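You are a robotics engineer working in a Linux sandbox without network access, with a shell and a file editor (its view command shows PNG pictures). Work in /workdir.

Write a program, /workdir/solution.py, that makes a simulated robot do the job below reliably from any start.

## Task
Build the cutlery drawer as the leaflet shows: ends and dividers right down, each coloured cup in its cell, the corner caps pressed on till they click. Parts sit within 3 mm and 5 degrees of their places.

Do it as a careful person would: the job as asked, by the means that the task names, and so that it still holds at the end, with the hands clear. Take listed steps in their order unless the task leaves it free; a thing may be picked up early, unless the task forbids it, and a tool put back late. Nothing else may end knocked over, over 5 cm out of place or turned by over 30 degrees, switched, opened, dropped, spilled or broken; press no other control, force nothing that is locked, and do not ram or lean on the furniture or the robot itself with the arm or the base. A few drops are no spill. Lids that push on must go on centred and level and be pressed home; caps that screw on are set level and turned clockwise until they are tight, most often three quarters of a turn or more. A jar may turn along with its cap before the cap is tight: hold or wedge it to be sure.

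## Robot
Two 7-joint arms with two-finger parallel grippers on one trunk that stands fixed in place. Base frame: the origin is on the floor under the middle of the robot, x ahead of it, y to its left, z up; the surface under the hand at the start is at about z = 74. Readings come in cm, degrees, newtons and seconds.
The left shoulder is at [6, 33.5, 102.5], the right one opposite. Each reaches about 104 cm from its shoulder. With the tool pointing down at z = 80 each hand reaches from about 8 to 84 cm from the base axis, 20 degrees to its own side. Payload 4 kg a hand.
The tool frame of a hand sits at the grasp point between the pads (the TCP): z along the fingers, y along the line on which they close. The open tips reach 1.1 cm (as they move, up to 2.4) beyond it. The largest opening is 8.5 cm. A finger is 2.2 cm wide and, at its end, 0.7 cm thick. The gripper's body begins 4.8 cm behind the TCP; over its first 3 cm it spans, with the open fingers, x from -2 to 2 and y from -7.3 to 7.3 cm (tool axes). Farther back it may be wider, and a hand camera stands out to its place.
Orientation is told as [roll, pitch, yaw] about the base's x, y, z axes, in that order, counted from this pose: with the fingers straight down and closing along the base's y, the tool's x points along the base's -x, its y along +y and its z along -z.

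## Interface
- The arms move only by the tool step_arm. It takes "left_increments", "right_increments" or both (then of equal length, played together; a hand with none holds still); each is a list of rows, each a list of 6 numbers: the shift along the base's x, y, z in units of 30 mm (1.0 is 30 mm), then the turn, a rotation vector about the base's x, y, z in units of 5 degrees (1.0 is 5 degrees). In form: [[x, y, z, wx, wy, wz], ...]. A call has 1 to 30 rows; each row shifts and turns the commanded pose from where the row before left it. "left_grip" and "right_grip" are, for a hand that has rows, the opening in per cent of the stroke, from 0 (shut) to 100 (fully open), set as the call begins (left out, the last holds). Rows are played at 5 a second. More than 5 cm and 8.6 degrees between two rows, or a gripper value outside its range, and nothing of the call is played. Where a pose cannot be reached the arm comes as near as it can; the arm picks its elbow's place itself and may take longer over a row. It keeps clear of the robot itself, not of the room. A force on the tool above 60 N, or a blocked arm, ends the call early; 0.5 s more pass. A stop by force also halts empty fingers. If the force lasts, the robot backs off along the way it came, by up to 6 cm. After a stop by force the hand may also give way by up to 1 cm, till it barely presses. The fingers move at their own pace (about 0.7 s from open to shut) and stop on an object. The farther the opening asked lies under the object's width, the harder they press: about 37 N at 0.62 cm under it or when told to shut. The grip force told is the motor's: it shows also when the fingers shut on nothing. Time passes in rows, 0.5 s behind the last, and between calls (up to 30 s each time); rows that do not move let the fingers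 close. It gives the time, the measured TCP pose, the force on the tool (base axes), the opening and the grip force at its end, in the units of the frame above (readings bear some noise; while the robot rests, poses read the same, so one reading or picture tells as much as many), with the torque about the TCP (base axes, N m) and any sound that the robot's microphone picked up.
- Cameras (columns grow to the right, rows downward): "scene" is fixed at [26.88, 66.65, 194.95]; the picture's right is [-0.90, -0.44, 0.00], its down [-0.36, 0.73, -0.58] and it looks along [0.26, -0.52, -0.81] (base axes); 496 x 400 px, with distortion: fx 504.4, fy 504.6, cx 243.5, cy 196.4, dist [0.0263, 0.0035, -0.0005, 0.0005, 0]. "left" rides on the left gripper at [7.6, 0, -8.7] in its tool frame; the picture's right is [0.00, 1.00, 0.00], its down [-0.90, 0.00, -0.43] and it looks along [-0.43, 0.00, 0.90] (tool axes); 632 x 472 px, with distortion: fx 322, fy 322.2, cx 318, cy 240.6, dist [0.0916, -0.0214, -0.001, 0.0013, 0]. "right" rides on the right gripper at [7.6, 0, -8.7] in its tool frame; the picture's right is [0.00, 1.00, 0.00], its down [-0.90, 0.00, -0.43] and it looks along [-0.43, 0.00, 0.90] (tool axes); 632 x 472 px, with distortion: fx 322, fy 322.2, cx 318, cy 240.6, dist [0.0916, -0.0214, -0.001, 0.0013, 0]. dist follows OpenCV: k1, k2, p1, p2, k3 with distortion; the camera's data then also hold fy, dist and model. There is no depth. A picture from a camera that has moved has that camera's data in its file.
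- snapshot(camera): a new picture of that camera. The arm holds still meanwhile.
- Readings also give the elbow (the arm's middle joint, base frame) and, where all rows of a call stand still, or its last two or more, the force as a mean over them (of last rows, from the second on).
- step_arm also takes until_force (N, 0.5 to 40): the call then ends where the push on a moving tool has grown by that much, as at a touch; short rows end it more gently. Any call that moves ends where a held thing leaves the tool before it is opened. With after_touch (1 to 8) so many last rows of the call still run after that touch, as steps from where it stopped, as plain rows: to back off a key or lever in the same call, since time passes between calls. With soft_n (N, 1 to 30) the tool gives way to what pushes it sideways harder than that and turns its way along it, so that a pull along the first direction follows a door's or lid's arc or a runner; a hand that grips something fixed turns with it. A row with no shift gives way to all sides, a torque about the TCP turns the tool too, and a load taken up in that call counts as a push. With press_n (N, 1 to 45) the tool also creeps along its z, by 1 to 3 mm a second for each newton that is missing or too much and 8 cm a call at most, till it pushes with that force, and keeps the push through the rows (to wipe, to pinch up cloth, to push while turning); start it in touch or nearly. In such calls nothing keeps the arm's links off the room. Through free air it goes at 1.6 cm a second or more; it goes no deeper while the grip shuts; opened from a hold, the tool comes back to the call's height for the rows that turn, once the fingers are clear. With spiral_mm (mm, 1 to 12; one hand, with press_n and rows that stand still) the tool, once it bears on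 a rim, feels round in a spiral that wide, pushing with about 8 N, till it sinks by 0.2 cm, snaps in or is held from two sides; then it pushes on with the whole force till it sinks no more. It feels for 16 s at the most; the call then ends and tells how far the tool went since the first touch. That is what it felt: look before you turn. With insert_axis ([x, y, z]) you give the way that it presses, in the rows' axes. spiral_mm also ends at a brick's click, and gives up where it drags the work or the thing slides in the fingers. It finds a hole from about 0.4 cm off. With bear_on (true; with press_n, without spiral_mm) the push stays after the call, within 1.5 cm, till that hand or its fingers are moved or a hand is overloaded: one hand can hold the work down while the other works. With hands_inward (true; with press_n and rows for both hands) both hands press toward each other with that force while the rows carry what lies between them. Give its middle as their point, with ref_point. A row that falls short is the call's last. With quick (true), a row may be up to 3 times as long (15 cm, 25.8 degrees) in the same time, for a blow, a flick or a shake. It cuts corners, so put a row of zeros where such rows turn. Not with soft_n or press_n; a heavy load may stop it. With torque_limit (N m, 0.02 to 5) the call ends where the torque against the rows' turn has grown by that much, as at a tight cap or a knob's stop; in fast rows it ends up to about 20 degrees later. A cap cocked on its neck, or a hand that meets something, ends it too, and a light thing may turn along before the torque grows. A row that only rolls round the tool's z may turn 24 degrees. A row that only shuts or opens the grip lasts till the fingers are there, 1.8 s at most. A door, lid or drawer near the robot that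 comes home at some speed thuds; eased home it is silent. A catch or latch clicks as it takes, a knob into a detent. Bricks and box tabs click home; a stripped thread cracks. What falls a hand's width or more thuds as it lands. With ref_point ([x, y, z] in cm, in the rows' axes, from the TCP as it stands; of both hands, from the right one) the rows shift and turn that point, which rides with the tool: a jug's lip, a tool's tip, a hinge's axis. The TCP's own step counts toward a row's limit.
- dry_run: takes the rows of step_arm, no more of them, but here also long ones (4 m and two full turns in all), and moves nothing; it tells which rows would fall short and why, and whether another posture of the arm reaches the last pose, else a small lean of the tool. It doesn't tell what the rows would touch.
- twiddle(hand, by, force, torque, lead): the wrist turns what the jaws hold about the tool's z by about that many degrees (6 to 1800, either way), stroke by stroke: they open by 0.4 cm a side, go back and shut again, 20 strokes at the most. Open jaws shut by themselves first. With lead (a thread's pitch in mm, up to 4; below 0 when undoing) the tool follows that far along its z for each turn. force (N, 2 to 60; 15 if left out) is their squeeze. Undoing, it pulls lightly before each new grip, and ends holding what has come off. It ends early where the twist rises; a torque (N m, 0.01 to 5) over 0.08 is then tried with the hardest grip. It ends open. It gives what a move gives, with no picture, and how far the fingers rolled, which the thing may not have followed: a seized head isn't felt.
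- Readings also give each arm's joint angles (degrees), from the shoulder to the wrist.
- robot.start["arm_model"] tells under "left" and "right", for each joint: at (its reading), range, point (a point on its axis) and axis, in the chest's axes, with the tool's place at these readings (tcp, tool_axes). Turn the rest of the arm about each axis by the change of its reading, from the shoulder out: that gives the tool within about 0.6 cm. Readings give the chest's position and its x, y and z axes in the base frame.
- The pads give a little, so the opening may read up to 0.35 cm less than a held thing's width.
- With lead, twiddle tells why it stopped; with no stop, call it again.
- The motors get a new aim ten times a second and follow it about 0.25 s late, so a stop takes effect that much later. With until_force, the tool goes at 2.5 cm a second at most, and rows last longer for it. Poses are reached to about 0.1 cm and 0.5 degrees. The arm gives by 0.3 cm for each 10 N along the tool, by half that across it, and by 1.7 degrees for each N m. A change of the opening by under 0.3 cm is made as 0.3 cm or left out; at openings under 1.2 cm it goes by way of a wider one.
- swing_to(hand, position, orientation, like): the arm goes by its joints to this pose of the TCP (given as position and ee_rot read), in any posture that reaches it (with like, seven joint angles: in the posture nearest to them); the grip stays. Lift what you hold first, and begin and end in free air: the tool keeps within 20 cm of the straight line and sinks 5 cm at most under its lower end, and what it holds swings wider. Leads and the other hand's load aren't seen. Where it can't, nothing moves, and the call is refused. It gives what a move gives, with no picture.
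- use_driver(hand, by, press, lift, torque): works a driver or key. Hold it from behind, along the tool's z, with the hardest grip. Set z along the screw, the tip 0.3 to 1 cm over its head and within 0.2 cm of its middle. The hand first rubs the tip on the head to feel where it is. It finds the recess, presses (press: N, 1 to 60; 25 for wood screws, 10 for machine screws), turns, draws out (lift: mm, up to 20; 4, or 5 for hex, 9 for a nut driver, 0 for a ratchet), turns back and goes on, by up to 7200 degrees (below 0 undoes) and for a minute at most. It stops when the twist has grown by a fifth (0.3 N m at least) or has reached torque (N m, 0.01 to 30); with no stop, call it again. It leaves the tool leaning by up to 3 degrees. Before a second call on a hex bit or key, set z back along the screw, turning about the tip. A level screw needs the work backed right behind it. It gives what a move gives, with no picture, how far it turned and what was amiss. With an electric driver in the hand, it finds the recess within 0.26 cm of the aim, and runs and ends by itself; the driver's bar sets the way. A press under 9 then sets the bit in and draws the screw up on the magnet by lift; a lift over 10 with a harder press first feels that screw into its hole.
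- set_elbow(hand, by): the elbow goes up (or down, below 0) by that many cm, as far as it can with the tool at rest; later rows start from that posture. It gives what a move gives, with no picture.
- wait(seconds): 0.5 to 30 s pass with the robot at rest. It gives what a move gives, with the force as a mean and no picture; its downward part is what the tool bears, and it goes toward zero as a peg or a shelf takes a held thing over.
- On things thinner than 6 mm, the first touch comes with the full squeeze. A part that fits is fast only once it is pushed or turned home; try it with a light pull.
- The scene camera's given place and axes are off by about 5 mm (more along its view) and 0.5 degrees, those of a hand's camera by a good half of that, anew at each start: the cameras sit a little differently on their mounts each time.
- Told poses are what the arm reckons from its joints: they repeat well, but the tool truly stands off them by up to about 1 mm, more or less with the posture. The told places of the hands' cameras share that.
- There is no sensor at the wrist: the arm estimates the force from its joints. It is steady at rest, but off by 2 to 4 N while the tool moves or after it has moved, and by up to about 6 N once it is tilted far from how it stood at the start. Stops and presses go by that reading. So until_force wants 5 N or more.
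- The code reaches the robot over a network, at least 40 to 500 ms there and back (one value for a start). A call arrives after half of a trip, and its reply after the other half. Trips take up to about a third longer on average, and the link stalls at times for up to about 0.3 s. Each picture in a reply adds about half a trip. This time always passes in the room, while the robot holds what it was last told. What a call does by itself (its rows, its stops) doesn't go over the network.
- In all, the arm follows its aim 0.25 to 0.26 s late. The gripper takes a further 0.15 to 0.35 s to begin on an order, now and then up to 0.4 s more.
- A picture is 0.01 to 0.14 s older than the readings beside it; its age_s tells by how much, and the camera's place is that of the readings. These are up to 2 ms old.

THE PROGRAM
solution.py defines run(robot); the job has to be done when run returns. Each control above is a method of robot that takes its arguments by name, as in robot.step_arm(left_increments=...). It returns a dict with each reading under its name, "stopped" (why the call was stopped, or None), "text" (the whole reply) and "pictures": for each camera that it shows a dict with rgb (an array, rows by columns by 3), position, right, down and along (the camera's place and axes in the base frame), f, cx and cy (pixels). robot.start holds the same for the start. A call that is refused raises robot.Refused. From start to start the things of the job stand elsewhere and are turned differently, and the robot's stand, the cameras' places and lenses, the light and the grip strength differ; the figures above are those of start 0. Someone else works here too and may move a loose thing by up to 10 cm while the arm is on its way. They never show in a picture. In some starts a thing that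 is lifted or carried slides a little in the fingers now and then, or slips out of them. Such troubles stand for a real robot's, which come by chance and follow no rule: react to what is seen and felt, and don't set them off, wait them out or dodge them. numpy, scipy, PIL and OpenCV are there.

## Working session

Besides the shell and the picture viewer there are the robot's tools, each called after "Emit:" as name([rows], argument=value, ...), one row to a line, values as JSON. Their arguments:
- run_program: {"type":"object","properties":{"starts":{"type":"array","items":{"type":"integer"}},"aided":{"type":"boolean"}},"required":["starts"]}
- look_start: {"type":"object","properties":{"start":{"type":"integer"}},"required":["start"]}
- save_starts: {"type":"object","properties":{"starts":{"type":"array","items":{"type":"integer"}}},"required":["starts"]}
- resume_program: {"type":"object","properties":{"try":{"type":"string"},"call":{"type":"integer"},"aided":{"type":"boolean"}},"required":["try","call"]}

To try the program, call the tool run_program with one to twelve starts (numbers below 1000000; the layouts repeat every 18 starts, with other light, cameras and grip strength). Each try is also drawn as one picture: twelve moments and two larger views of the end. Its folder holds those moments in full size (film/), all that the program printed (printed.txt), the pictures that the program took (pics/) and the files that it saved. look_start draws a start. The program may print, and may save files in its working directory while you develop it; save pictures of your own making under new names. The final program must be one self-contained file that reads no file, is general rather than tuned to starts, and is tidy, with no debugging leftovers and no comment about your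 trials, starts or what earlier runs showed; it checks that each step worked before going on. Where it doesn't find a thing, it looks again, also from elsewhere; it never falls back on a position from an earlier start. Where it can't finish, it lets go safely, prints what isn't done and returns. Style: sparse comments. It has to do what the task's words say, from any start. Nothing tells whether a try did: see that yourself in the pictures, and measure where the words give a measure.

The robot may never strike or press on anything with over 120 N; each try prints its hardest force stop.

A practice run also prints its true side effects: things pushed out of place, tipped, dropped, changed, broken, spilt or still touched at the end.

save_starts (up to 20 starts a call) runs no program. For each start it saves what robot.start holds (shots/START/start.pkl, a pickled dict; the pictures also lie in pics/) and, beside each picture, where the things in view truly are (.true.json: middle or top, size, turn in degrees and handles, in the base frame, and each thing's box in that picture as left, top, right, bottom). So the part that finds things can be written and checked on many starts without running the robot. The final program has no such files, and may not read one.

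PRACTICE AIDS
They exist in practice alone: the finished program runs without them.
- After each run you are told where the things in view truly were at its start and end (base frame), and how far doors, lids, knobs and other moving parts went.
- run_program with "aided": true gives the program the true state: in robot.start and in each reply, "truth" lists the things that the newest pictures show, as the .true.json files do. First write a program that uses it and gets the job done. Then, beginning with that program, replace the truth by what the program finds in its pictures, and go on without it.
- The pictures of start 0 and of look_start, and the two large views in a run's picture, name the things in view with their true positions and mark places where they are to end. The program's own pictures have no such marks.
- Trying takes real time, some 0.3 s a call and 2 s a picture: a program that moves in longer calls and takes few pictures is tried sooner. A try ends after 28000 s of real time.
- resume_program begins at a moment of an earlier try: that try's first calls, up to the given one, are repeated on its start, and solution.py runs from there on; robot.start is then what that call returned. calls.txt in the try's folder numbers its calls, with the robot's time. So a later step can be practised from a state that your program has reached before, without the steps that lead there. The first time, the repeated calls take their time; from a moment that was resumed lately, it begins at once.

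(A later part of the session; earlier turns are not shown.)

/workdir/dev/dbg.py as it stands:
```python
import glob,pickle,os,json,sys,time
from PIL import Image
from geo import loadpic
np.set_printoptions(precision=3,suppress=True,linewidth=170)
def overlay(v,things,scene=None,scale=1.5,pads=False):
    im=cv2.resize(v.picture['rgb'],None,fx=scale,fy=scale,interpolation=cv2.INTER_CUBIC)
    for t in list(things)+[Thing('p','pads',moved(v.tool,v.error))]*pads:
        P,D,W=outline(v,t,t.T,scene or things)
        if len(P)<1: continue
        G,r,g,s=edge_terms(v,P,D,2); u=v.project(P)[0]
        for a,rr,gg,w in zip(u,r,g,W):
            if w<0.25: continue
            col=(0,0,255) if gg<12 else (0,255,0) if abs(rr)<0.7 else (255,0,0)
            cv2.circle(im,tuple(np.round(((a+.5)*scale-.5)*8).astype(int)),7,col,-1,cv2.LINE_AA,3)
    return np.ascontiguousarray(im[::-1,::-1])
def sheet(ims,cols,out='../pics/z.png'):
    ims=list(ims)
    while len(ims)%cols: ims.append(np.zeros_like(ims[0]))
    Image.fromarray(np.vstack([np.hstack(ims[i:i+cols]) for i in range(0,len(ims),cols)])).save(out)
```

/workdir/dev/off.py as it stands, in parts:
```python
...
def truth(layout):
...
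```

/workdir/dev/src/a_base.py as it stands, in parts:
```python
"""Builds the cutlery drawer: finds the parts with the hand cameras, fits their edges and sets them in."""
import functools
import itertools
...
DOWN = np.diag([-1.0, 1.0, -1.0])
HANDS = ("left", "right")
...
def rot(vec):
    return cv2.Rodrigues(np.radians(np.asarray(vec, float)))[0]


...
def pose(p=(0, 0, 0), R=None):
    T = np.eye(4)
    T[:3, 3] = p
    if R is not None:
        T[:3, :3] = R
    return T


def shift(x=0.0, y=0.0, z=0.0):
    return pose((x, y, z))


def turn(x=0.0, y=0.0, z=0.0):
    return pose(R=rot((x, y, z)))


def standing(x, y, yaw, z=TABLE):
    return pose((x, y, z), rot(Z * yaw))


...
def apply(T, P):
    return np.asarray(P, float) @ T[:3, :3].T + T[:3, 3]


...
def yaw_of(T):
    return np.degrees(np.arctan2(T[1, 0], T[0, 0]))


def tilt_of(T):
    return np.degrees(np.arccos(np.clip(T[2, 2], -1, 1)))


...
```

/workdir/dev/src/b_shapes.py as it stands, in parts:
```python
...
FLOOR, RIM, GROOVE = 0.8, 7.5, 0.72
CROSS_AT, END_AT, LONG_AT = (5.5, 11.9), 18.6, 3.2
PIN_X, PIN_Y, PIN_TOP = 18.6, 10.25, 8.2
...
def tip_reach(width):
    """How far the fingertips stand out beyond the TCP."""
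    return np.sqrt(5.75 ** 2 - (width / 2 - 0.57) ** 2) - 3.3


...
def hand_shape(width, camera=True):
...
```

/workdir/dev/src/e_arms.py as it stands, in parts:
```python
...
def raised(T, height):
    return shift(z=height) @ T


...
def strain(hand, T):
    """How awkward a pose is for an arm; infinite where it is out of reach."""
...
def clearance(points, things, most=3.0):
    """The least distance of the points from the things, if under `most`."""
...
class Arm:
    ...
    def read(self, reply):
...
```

```bash
cd /workdir/dev; cat e3.py e4.py e5.py | cut -c1-260; for r in 009 010 011 012 013; do echo == $r; cut -c1-230 ../runs/${r}_start8/printed.txt | head -14; done
```

```text
def run(robot):
    np.set_printoptions(precision=3,suppress=True,linewidth=170)
    h='right'
    def show(r,tag=''):
        extra=[l for l in r['text'].split('\n') if not l.startswith(('left_','right_','chest','clock','right joints','left joints'))]
        print(tag,r[h+'_position'],r[h+'_contact_force'],r[h+'_moment'],r[h+'_width'],extra,[k for k in r if not k.startswith(('left_','right_','chest','text','clock','truth','pict','stopped'))])
    r=robot.step_arm(right_increments=[[0.15/3,0.05/3,-3.2/3,0,0,0]]+[[0]*6]*4,right_grip=0); show(r)
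    show(robot.step_arm(right_increments=[[0,0,-0.15/3,0,0,0]]*8,until_force=6),'touch')
    show(robot.step_arm(right_increments=[[0]*6]*3),'still')
    show(robot.step_arm(right_increments=[[0]*6]*10,press_n=15),'p15')
    show(robot.step_arm(right_increments=[[0]*6]*3),'still')
    show(robot.step_arm(right_increments=[[0]*6]*15,press_n=45),'p45')
    show(robot.step_arm(right_increments=[[0]*6]*3),'still')
    show(robot.step_arm(right_increments=[[0,0,1,0,0,0]]*2))
    r=robot.snapshot(camera='right')
    print([t for t in r['truth'] if 'cap' in t['name']][-1])
def run(robot):
    np.set_printoptions(precision=2,suppress=True,linewidth=170)
    h='right'
    def go(d,n=1,still=1,**kw): return robot.step_arm(right_increments=[[float(v) for v in np.array(d)/3/n]+[0,0,0]]*n+[[0]*6]*still,**kw)
    r=go((0,0,-0.5))
    y=0
    for dy in (0.6,0.5,0.4,0.3,0.2,0.1,-0.1,-0.2,-0.3,-0.4,-0.5):
        r=go((0,dy-y,0)); y=dy; p0=np.array(r[h+'_position']); f0=np.array(r[h+'_contact_force'])
        out=[]
        for k in range(4):
            r=go((0,0,-0.3),2,2); p=np.array(r[h+'_position']); f=np.array(r[h+'_contact_force'])-f0
            out.append(f"{p[1]:.2f} {p[2]:.2f} F{f[1]:.0f} {f[2]:.0f}")
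        go((0,0,1.2),2,1)
        print(dy,p0,' | '.join(out))
    r=robot.snapshot(camera='right')
    print([t for t in r['truth'] if 'cap' in t['name']][-1])
def run(robot):
    np.set_printoptions(precision=2,suppress=True,linewidth=170)
    r=robot.wait(seconds=0.5); robot.start=r
    b=Bot(robot); h='right'
    b.cams[h].error[:]=[-.036,.125,.13,-.28,-.35,.17,0]
    pin=np.array([46.2,-26.2,82.2]); A=28
    def P(z,dy=0): return pose(pin+[-0.1,dy,z],rot(X*A)@DOWN)@shift(z=-2.63)
    b.line(h,P(1.5),tag='tilt')
    b.line('left',viewing(pin,315,-40,22,0.2),tag='obs')
    b.snap('left')
    for z in (0.5,0.2,0.0,-0.15,-0.3,-0.45,-0.6):
        b.line(h,P(z)); r=b.play(h,[b.aim[h]]*2); print(z,apply(b.at(h),(0,0,2.63))-pin,r[h+'_contact_force'])
    b.snap('left'); b.snap(h)
    print([t for t in b.truth if 'cap' in t['name']][-1])
    b.grip(h,3.0); b.snap('left'); b.line(h,b.aim[h]@shift(z=-3)); b.snap('left')
    print([t for t in b.truth if 'cap' in t['name']][-1])
== 009
 [46.24, -26.2, 85.7] [-0.6, -1.6, -0.9] [0.39, 0.07, -0.04] 0.0 [] None 
0 [46.22, -26.19, 85.6] [0.1, -1.6, -0.9] [0.39, 0.19, -0.02] 0.0 [] None ['stopped', 'text', 'clock', 'truth', 'pictures']
1 [46.25, -26.19, 85.47] [0.3, -1.0, -0.5] [0.27, 0.24, 0.02] 0.0 [] None 
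2 [46.28, -26.19, 85.31] [0.6, -1.1, 0.7] [0.3, 0.23, 0.04] 0.0 [] None 
3 [46.29, -26.19, 85.3] [0.0, -1.2, 4.1] [0.28, 0.25, 0.04] 0.0 [] None 
4 [46.31, -26.17, 85.29] [-0.3, -1.3, 6.2] [0.28, 0.26, 0.05] 0.0 [] None 
5 [46.31, -26.16, 85.29] [0.4, -1.1, 8.2] [0.29, 0.24, 0.04] 0.0 [] None 
6 [46.31, -26.15, 85.28] [-0.4, -1.5, 12.7] [0.28, 0.28, 0.05] 0.0 [] None 
7 [46.31, -26.14, 85.27] [-0.9, -1.7, 15.0] [0.27, 0.29, 0.04] 0.0 [] None 
8 [46.31, -26.14, 85.26] [-2.4, -1.0, 19.4] [0.29, 0.34, 0.05] 0.0 [] None 
9 [46.27, -26.16, 85.19] [-2.3, -2.3, 20.3] [0.27, 0.37, 0.04] 0.0 [] None 
10 [46.27, -26.16, 85.18] [-4.9, -1.9, 25.0] [0.27, 0.43, 0.03] 0.0 [] None 
11 [46.27, -26.16, 85.18] [-5.4, -2.2, 27.3] [0.27, 0.45, 0.03] 0.0 [] None 
12 [46.27, -26.16, 85.18] [-6.3, -2.6, 31.7] [0.26, 0.48, 0.04] 0.0 [] None 
== 010
 [46.24, -26.2, 85.7] [-0.6, -1.6, -0.9] [0.39, 0.07, -0.04] 0.0 [] ["right joints allow a turn about the tool's z of"]
touch [46.25, -26.25, 85.33] [-0.2, -1.8, 0.2] [0.4, 0.24, 0.02] 0.0 ["stopped in row 5 (right hand): the force on the tool changed by as much as was asked; the commanded pose now lies on the row's line, as far along as the tool g
still [46.26, -26.24, 85.33] [-0.2, -1.7, 0.0] [0.4, 0.24, 0.01] 0.0 [] ["right joints allow a turn about the tool's z of"]
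p15 [46.28, -26.16, 85.29] [-1.6, -2.4, 15.0] [0.39, 0.3, 0.01] 0.0 [] ["right joints allow a turn about the tool's z of"]
still [46.28, -26.15, 85.29] [-1.7, -2.3, 15.0] [0.39, 0.29, 0.01] 0.0 [] ["right joints allow a turn about the tool's z of"]
p45 [46.25, -26.16, 85.16] [-10.0, -5.0, 45.3] [0.36, 0.61, 0.02] 0.0 ['heard: snap'] ["right joints allow a turn about the tool's z of", 'heard']
still [46.25, -26.16, 85.16] [-10.0, -5.0, 45.3] [0.35, 0.62, 0.02] 0.0 [] ["right joints allow a turn about the tool's z of"]
 [46.31, -26.28, 89.26] [-1.4, -0.8, -1.6] [0.14, -0.01, -0.25] 0.0 [] ["right joints allow a turn about the tool's z of"]
{'name': 'corner cap', 'centre': [46.3, -26.2, 82.2], 'size': [2.1, 2.1, 1.3], 'yaw': -23.0, 'tilt': 0, 'foot_top_z': [81.5, 82.8]}
== 011
0.6 [ 46.14 -25.7   85.18] -25.70 84.84 F0 1 | -25.69 84.82 F-1 8 | -25.67 84.82 F-0 12 | -25.60 84.73 F-1 18
0.5 [ 46.07 -25.77  85.16] -25.80 84.85 F1 1 | -25.78 84.75 F-0 6 | -25.73 84.75 F-1 13 | -25.70 84.72 F-1 19
0.4 [ 46.08 -25.85  85.13] -25.87 84.90 F-0 0 | -25.92 84.66 F-1 3 | -26.02 84.56 F-4 8 | -25.99 84.13 F-4 13
0.3 [ 46.12 -25.99  85.14] -26.02 84.86 F-0 0 | -25.99 84.54 F-0 0 | -25.98 84.22 F0 0 | -25.96 84.18 F0 4
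0.2 [ 46.15 -26.07  85.19] -26.08 84.89 F-1 1 | -26.06 84.57 F-0 2 | -26.02 84.31 F2 1 | -26.00 84.18 F2 5
0.1 [ 46.12 -26.19  85.11] -26.20 84.86 F0 1 | -26.15 84.58 F0 2 | -26.12 84.26 F2 2 | -26.14 84.19 F2 7
-0.1 [ 46.09 -26.37  85.15] -26.34 84.84 F-0 0 | -26.26 84.64 F2 3 | -26.18 84.55 F3 6 | -26.29 84.14 F1 5
-0.2 [ 46.14 -26.48  85.16] -26.50 84.89 F-0 1 | -26.47 84.56 F-0 1 | -26.38 84.32 F2 1 | -26.39 84.14 F2 5
-0.3 [ 46.11 -26.55  85.1 ] -26.58 84.87 F0 1 | -26.54 84.56 F1 2 | -26.47 84.29 F3 2 | -26.50 84.16 F3 5
-0.4 [ 46.14 -26.66  85.18] -26.67 84.82 F-0 0 | -26.66 84.58 F0 1 | -26.60 84.23 F2 0 | -26.59 84.17 F3 5
-0.5 [ 46.11 -26.81  85.14] -26.74 84.87 F-0 1 | -26.74 84.62 F-0 2 | -26.72 84.30 F2 2 | -26.73 84.16 F2 6
{'name': 'corner cap', 'centre': [46.2, -26.8, 83.3], 'size': [2.1, 2.1, 1.3], 'yaw': -23.0, 'tilt': 1, 'foot_top_z': [82.6, 84.0]}
== 012
tilt right p [46.12, -27.47, 86.05] e [ 0.02 -0.04  0.03  0.1  -0.2   0.  ] F [-0.7, -2.5, -1.1] M [0.4, 0.22, -0.09] w 2.08 26.7 t 85.0 []
obs left p [41.34, -21.38, 93.63] e [-0.04  0.    0.   -0.21 -0.21  0.1 ] F [-0.6, 2.2, 0.6] M [-0.2, 0.23, -0.08] w 8.52 0.0 t 87.5 []
0.5 [-0.09 -0.03  0.46] [-1.1, -1.7, -0.8]
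0.2 [-0.05 -0.03  0.23] [-1.1, -1.8, -0.5]
0.0 [-0.06 -0.01  0.03] [-0.2, -2.3, -0.8]
-0.15 [-0.05 -0.04 -0.16] [0.1, -2.0, -0.7]
-0.3 [-0.01 -0.03 -0.23] [0.6, -2.0, -0.4]
-0.45 [-0.01 -0.04 -0.24] [1.7, -1.6, 3.0]
 right p [46.18, -27.47, 84.27] e [ 0.08 -0.04  0.35  0.   -0.3   0.  ] F [1.1, -1.8, 5.5] M [0.37, 0.25, 0.11] w 2.08 26.7 t 100.5 []
 right p [46.19, -27.47, 84.27] e [ 0.09 -0.04  0.35  0.   -0.3   0.  ] F [1.2, -1.7, 5.6] M [0.37, 0.26, 0.11] w 2.08 26.8 t 101.6 []
-0.6 [ 0.   -0.04 -0.25] [1.2, -1.7, 5.6]
 right p [46.19, -27.47, 84.27] e [ 0.09 -0.04  0.35  0.   -0.3   0.  ] F [1.2, -1.7, 5.6] M [0.37, 0.26, 0.12] w 2.08 27.5 t 103.4 []
{'name': 'corner cap', 'centre': [46.3, -26.6, 82.5], 'size': [2.1, 2.1, 1.3], 'yaw': -20.0, 'tilt': 28, 'foot_top_z': [81.3, 83.8]}
 right p [46.17, -27.48, 84.28] e [ 0.07 -0.05  0.36 -0.   -0.3  -0.1 ] F [0.0, -2.0, -1.2] M [0.31, 0.28, 0.13] w 3.04 0.0 t 105.4 []
== 013
[ 57.845 -42.908  74.51 ] -7.463297343106681 0.08419905394792124 0.8854166666666666 [0.033 0.032 0.037 0.261 0.049 0.054]
down right p [57.86, -42.91, 80.06] e [ 0.01 -0.01 -0.08  0.11  0.18  0.16] F [-1.0, -1.4, -0.3] M [0.23, -0.05, -0.04] w 2.64 0.1 t 16.6 []
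shut right p [57.85, -42.9, 80.16] e [ 0.   -0.    0.02  0.1   0.08  0.06] F [-0.7, -1.6, -0.6] M [0.29, -0.02, -0.11] w 0.6 25.9 t 18.2 []
[-0.006 -0.008  5.65 ] [ 0.084 -0.096  0.063]
up right p [57.8, -42.94, 96.1] e [-0.05 -0.04 -0.04  0.1   0.08  0.06] F [-0.7, -1.9, -0.8] M [0.24, 0.19, -0.15] w 0.6 25.6 t 20.4 []
obs left p [56.68, -8.59, 99.07] e [-0.    0.04  0.02  0.2   0.26 -0.05] F [0.4, 3.3, 1.4] M [-0.37, 0.31, -0.14] w 8.52 0.0 t 25.8 []
hover right p [56.76, -20.02, 88.12] e [ 0.08 -0.13 -0.03 -0.    0.    0.1 ] F [0.4, -1.3, -0.4] M [0.27, 0.1, 0.04] w 0.6 26.3 t 27.2 []
[ 0.17  -0.097 -0.093 -0.22  -1.015  0.083] [-0.099  0.002  0.08   0.225 -1.015 -0.02 ] 0.9821428571428571 0.9243697478991597 [0.1   0.052 0.073 0.512 0.599 0.075] [0.033 0.034 0.018 0.046 0.045 0.056] [57.076 -7.986 74.002] -91.9
[ 0.031 -0.107 -0.06   0.07  -0.053  0.016] [ 0.015  0.019  0.047 -0.067 -0.059  0.054] 0.9626865671641791 0.9872611464968153 [0.103 0.073 0.035 0.289 0.204 0.247] [0.076 0.104 0.02  0.048 0.048 0.11 ] [57.104 -7.96  74.003] -91.9
[ 0.033 -0.093 -0.048 -0.071 -0.09   0.068] [ 0.035  0.015  0.028  0.086 -0.1   -0.011] 0.9629629629629629 0.9601449275362319 [0.032 0.034 0.025 0.224 0.114 0.074] [0.031 0.032 0.017 0.045 0.043 0.049] [57.078 -7.979 74.006] -91.9
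```

```bash
cd /workdir/dev; cat > src/f_plan.py <<'E'
# ---------------------------------------------------------------- planning

Grip = collections.namedtuple("Grip", "top width depth opening twists alongs leans")
Move = collections.namedtuple("Move", "cost arm hold start goal")
GRIPS = {"back": Grip((0, 0, 6.7), 1.2, 3.4, 3.6, (90, -90), (0,), 45),
         "front": Grip((-2.3, 0, 9.2), 1.6, 2.25, 3.6, (90, -90), (0,), 45),
         "cross": Grip((0, 0, 5.5), 0.6, 3.4, 2.2, (0,), (0,), 45),
         "long": Grip((0, 0, 5.5), 0.6, 3.4, 2.2, (0, 180), (0, 2, -3, -6), 36),
         "cup": Grip((0, 0, 6.6), 5.6, 1.8, 7.8, (0,), (0,), 45),
         "cap": Grip((0, 0, 1.3), 2.1, 1.1, 4.6, (0,), (0,), 36)}
CAP_ROLLS = (0, 9, -9, 18, -18, 27, -27)
LET_GO = 0.9


def alike(thing, T):
    """The poses in which a thing looks the same."""
    count = {"cross": 2, "cup": 4, "cap": 36}.get(thing.kind, 1)
    return [T @ turn(z=360 * i / count) for i in range(count)]


def holds(thing):
    """Tool poses in the thing's axes, leaning about the line on which the fingers close, with a cost for each."""
    grip = GRIPS[thing.kind]
    for twist, along, lean in itertools.product(grip.twists, grip.alongs, range(-grip.leans, grip.leans + 1, 9)):
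        slope = np.radians(lean)
        tip = shift(along - 0.5 * grip.depth * np.tan(slope), 0, 1.1 * abs(np.sin(slope)) - grip.depth)
        hold = pose(grip.top) @ turn(z=twist) @ tip @ pose(R=rot(Y * lean) @ DOWN) @ shift(z=-tip_reach(grip.width))
        yield (lean / 25) ** 2 + 0.4 * abs(along), hold


def release_poses(thing, seat):
    """Where the fingers may let a thing go for it to end on its seat, with a cost for each."""
    if thing.kind == "cup":
        return [(0, raised(T, GRIPS["cup"].depth + 0.4)) for T in alike(thing, seat)]
    if thing.kind == "cap":
        return [((roll / 9) ** 2, raised(T, 0.1 + 0.026 * abs(roll)) @ turn(x=roll)) for T in alike(thing, seat) for roll in CAP_ROLLS]
    return [(0, T) for T in alike(thing, seat)]


def effort(arm, tool):
    low = strain(arm.hand, tool)
    return low if low == np.inf else (low + strain(arm.hand, raised(tool, 8))) / 2


def fits_in(tool, widths, obstacles, margin=0.15):
    for width, lift in itertools.product(widths, (0, 3)):
        if clearance(apply(raised(tool, lift), hand_shape(round(width, 1)).skin), obstacles, 0.6) < margin + 0.05 * lift:
            return False
    return True


def easiest(arm, hold, places, widths, obstacles):
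    """The cheapest of the places at which the arm can hold a thing that way."""
    for cost, T in sorted(((cost + effort(arm, T @ hold), T) for cost, T in places), key=lambda p: p[0]):
        if cost < np.inf and fits_in(T @ hold, widths, obstacles):
            return cost, T
    return np.inf, None


def half_moves(arms, thing, places, picking):
    """For each arm and hold, the easiest of the places to take the thing from, or to let it go at."""
    grip = GRIPS[thing.kind]
    widths = (grip.opening if picking else grip.width + LET_GO, grip.width)
    obstacles = [t for t in arms[0].things if t is not thing and not t.lost]
    return [(arm, hold, cost, *easiest(arm, hold, places, widths, obstacles)) for arm in arms for cost, hold in holds(thing)]


def plan(arms, thing, goals):
    """The best single move of a thing to one of the goals."""
    takes = half_moves(arms, thing, [(0, T) for T in alike(thing, thing.T)], True)
    puts = half_moves(arms, thing, goals, False)
    return min((Move(cost + take + put, arm, hold, start, goal)
                for (arm, hold, cost, take, start), (*_, put, goal) in zip(takes, puts)), key=lambda m: m.cost)


def plan_relay(arms, thing, goals, spots):
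    """The best move to a free spot of the table from which a fresh grip gets the thing to a goal."""
    grip = GRIPS[thing.kind]
    obstacles = [t for t in arms[0].things if t is not thing and not t.lost]
    takes = [m for m in half_moves(arms, thing, [(0, T) for T in alike(thing, thing.T)], True) if m[3] < np.inf]
    puts = [m for m in half_moves(arms, thing, goals, False) if m[3] < np.inf]
    options = []
    for spot, yaw in itertools.product(spots, range(0, {"cup": 90, "cap": 1}.get(thing.kind, 360), 15)):
        T = standing(*spot, yaw)
        room = clearance(apply(T, thing.shape.skin[::5]), obstacles, 3.0)
        if room > 1.2 and takes and puts:
            legs = [min(((cost + far + effort(arm, A @ hold), arm, hold, end, A) for arm, hold, cost, far, end in leg
                         for A in alike(thing, T)[::1 + 3 * (thing.kind == "cap")]), key=lambda m: m[0]) for leg in (takes, puts)]
            options.append((legs[0][0] + legs[1][0] + 3 - room, legs))
    for cost, legs in sorted(options, key=lambda o: o[0]):
        if cost < np.inf and all(fits_in(A @ hold, (grip.opening,), obstacles, 0.4) for _, _, hold, _, A in legs):
            return Move(cost, *legs[0][1:])
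    return Move(np.inf, None, None, None, None)
E
sed -i 's/^import functools/import collections\nimport copy\nimport functools/' src/a_base.py
cat > t12.py <<'E'
exec(open('off.py').read())
from scipy.spatial import Delaunay
class FA:
    def __init__(s,h,things): s.hand=h; s.things=things
SEATS=[('back',shift(END_AT,0,FLOOR)@HALF_TURN),('front',shift(-END_AT,0,FLOOR))]+[('cross',shift(x,0,FLOOR)@turn(z=90)) for x in CROSS_AT[::-1]]+[('long',shift(0,y,FLOOR)) for y in (3.2,-3.2)]+[(c,shift(15.1,y,FLOOR)) for c,y in zip(CUPS,(6.4,0,-6.4))]+[('cap',shift(x,y,RIM)) for x in (PIN_X,-PIN_X) for y in (PIN_Y,-PIN_Y)]
def desc(m,t):
    if m.cost==np.inf: return 'INF'
    return f"{m.arm.hand[0]}{m.cost:.1f}"+(f"l{tilt_of(m.hold@turn(x=180)):.0f}" if tilt_of(m.hold@turn(x=180))>20 else '')+(f"r{tilt_of(m.goal):.0f}" if tilt_of(m.goal)>3 else '')
for L in eval(sys.argv[1]):
    t0=time.time(); known,lf,errs=pickle.load(open(f'/tmp/found{L}.pkl','rb'))
    W=[t for t in known if t.kind!='cap']+[w for w in truth(L) if w.kind=='cap']
    for w in W: w.lost=False
    arms=[FA(h,W) for h in HANDS]; shell=W[0]; left=list(W); out=[]
    hull=Delaunay(np.vstack([apply(w.T,w.shape.corners)[:,:2] for w in W if w.kind!='leaflet']))
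    spots=np.stack(np.meshgrid(np.arange(30,95,3.),np.arange(-60,60,3.)),-1).reshape(-1,2); spots=spots[hull.find_simplex(spots)>=0]
    for paint,seat in SEATS:
        c=[t for t in left if t.paint==paint]
        if not c: out.append(paint+' none'); continue
        ms=[(plan(arms,t,release_poses(t,shell.T@seat)),t) for t in c]; m,t=min(ms,key=lambda x:x[0].cost); s=paint[:3]+' '+desc(m,t)
        if m.cost>9:
            r=plan_relay(arms,t,release_poses(t,shell.T@seat),spots); s+='>RELAY '+desc(r,t)
            if r.cost<np.inf: s+=str(np.round(r.goal[:2,3]))
        out.append(s); t.T=shell.T@seat; left.remove(t)
    print(L,np.round(shell.T[:2,3]),round(yaw_of(shell.T)),' '.join(out),round(time.time()-t0),flush=True)
E
(python3 t12.py "range(0,18,2)" > /tmp/a.txt 2>&1 &  python3 t12.py "range(1,18,2)" > /tmp/b.txt 2>&1; wait); cat /tmp/a.txt /tmp/b.txt
```

```text
0 [ 71. -11.] -90 bac INF>RELAY r0.1[ 51. -45.] fro l0.1 cro r0.0 cro r0.0 lon r1.1 lon r0.0 tea r1.5l27 yel INF>RELAY l0.7[54. 18.] red l3.7l45 cap r0.5 cap r0.0 cap r11.4l36r27>RELAY r11.4[ 54. -42.] cap r0.3 20
2 [60. -8.] -106 bac r1.4 fro l0.0 cro r0.0 cro r0.0 lon r0.1 lon l0.0 tea r1.0 yel l0.7 red l0.2 cap r0.0 cap r0.0 cap r2.2l36 cap r0.4 7
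4 [ 61. -15.] 79 bac r0.1 fro r0.6 cro r0.0 cro r0.0 lon r0.1 lon r0.2 tea r0.0 yel l0.1 red l0.5 cap r0.0 cap r0.7 cap r0.1 cap r0.2 7
6 [68.  4.] -90 bac r2.3 fro INF>RELAY l0.1[45. 18.] cro r0.1 cro r0.1 lon l0.7 lon l0.0 tea l2.2l36 yel l1.2l27 red l0.5 cap r0.5 cap r0.1 cap l1.5r9 cap l0.6 11
8 [57. -8.] -92 bac r4.0 fro l0.0 cro r0.0 cro r0.0 lon r0.0 lon l0.0 tea r0.5 yel l1.2l27 red l0.5 cap r0.0 cap r0.0 cap l0.3 cap r0.1 8
10 [68. -2.] 85 bac r4.8l27 fro INF>RELAY l0.8[51. 27.] cro r1.3 cro r0.4 lon l0.1 lon r0.6 tea l0.0 yel l0.5 red l0.4 cap l0.0 cap l0.5 cap r0.0 cap r1.1r9 12
12 [68. -5.] -79 bac INF>RELAY r0.0[ 51. -30.] fro l0.0 cro r0.1 cro r0.1 lon l1.1 lon r0.0 tea r2.0l27 yel l3.4l45 red l1.9l27 cap r0.6 cap r0.0 cap r6.1l27r18 cap r0.0 12
14 [68.  0.] 97 bac r2.3l27 fro INF>RELAY l1.4[42. 15.] cro r1.4 cro r0.5 lon r0.1 lon l0.7 tea l0.0 yel l0.1 red l0.1 cap l0.1 cap l0.4 cap r0.0 cap r4.3r18 19
16 [67. -7.] -86 bac INF>RELAY r0.5[ 39. -18.] fro l0.0 cro r0.0 cro r0.0 lon r0.3 lon r0.0 tea r6.3l45 yel l3.6l45 red r1.2l27 cap r0.5 cap r0.0 cap l4.7r18 cap r0.2 15
1 [66. -2.] -85 bac INF>RELAY r0.0[ 51. -33.] fro l0.0 cro r0.0 cro r0.0 lon r0.5 lon r0.0 tea l3.4l45 yel l2.8l27 red l0.8 cap r0.5 cap r0.1 cap l0.9 cap r0.2 15
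3 [ 62. -12.] 78 bac r0.7 fro r1.4l27 cro r0.1 cro r0.0 lon r0.1 lon r0.1 tea l0.0 yel l1.1 red l0.5 cap l0.0 cap l0.5 cap r0.0 cap r0.0 7
5 [52. -4.] 87 bac r0.1 fro l1.2 cro r0.0 cro r0.0 lon r0.2 lon r0.1 tea l0.1 yel l0.0 red l0.0 cap r0.0 cap l0.5 cap r0.1 cap r0.1 9
7 [57. -0.] -103 bac r0.9 fro l0.0 cro r0.0 cro r0.0 lon l0.0 lon l0.0 tea l0.8 yel l0.3 red l0.0 cap r0.0 cap l0.0 cap l0.6 cap l0.1 8
9 [72. -1.] 100 bac r2.3l27 fro INF>RELAY l0.8[48. 24.] cro r0.9 cro r0.6 lon l0.6 lon l3.1l27 tea l0.0 yel l0.1 red l0.5 cap l0.0 cap l0.6 cap r0.0 cap INF>RELAY INF 15
11 [77. -1.] -100 bac INF>RELAY r0.6[ 54. -33.] fro l0.5 cro r0.2 cro r0.6 lon INF>RELAY l4.6[60. 24.] lon r1.3l27 tea r3.8l36 yel l3.0l36 red l1.2l27 cap r1.2l27 cap r0.0 cap INF>RELAY INF cap r2.6l36 21
13 [66. -7.] -93 bac INF>RELAY r0.0[ 51. -39.] fro l0.0 cro r0.0 cro r0.0 lon r0.1 lon r0.0 tea r2.2l36 yel l2.3l36 red l1.2l27 cap r0.1 cap r0.0 cap l2.3r9 cap l0.1 15
15 [73. -5.] -94 bac INF>RELAY r0.5[51. 18.] fro INF>RELAY l0.3[60. 27.] cro r0.1 cro r0.1 lon INF>RELAY r2.7[51. 21.] lon r0.3 tea r6.5l45 yel l3.3l36 red l1.7l27 cap r0.6 cap r0.0 cap INF>RELAY INF cap l0.0 27
17 [ 68. -16.] -89 bac INF>RELAY r0.0[ 54. -60.] fro l1.9 cro r0.0 cro r0.0 lon r0.1 lon r0.0 tea r0.3 yel INF>RELAY l1.2l27[45.  6.] red r2.3l36 cap r0.4 cap r0.0 cap r3.9l36r9 cap r0.0 15
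```

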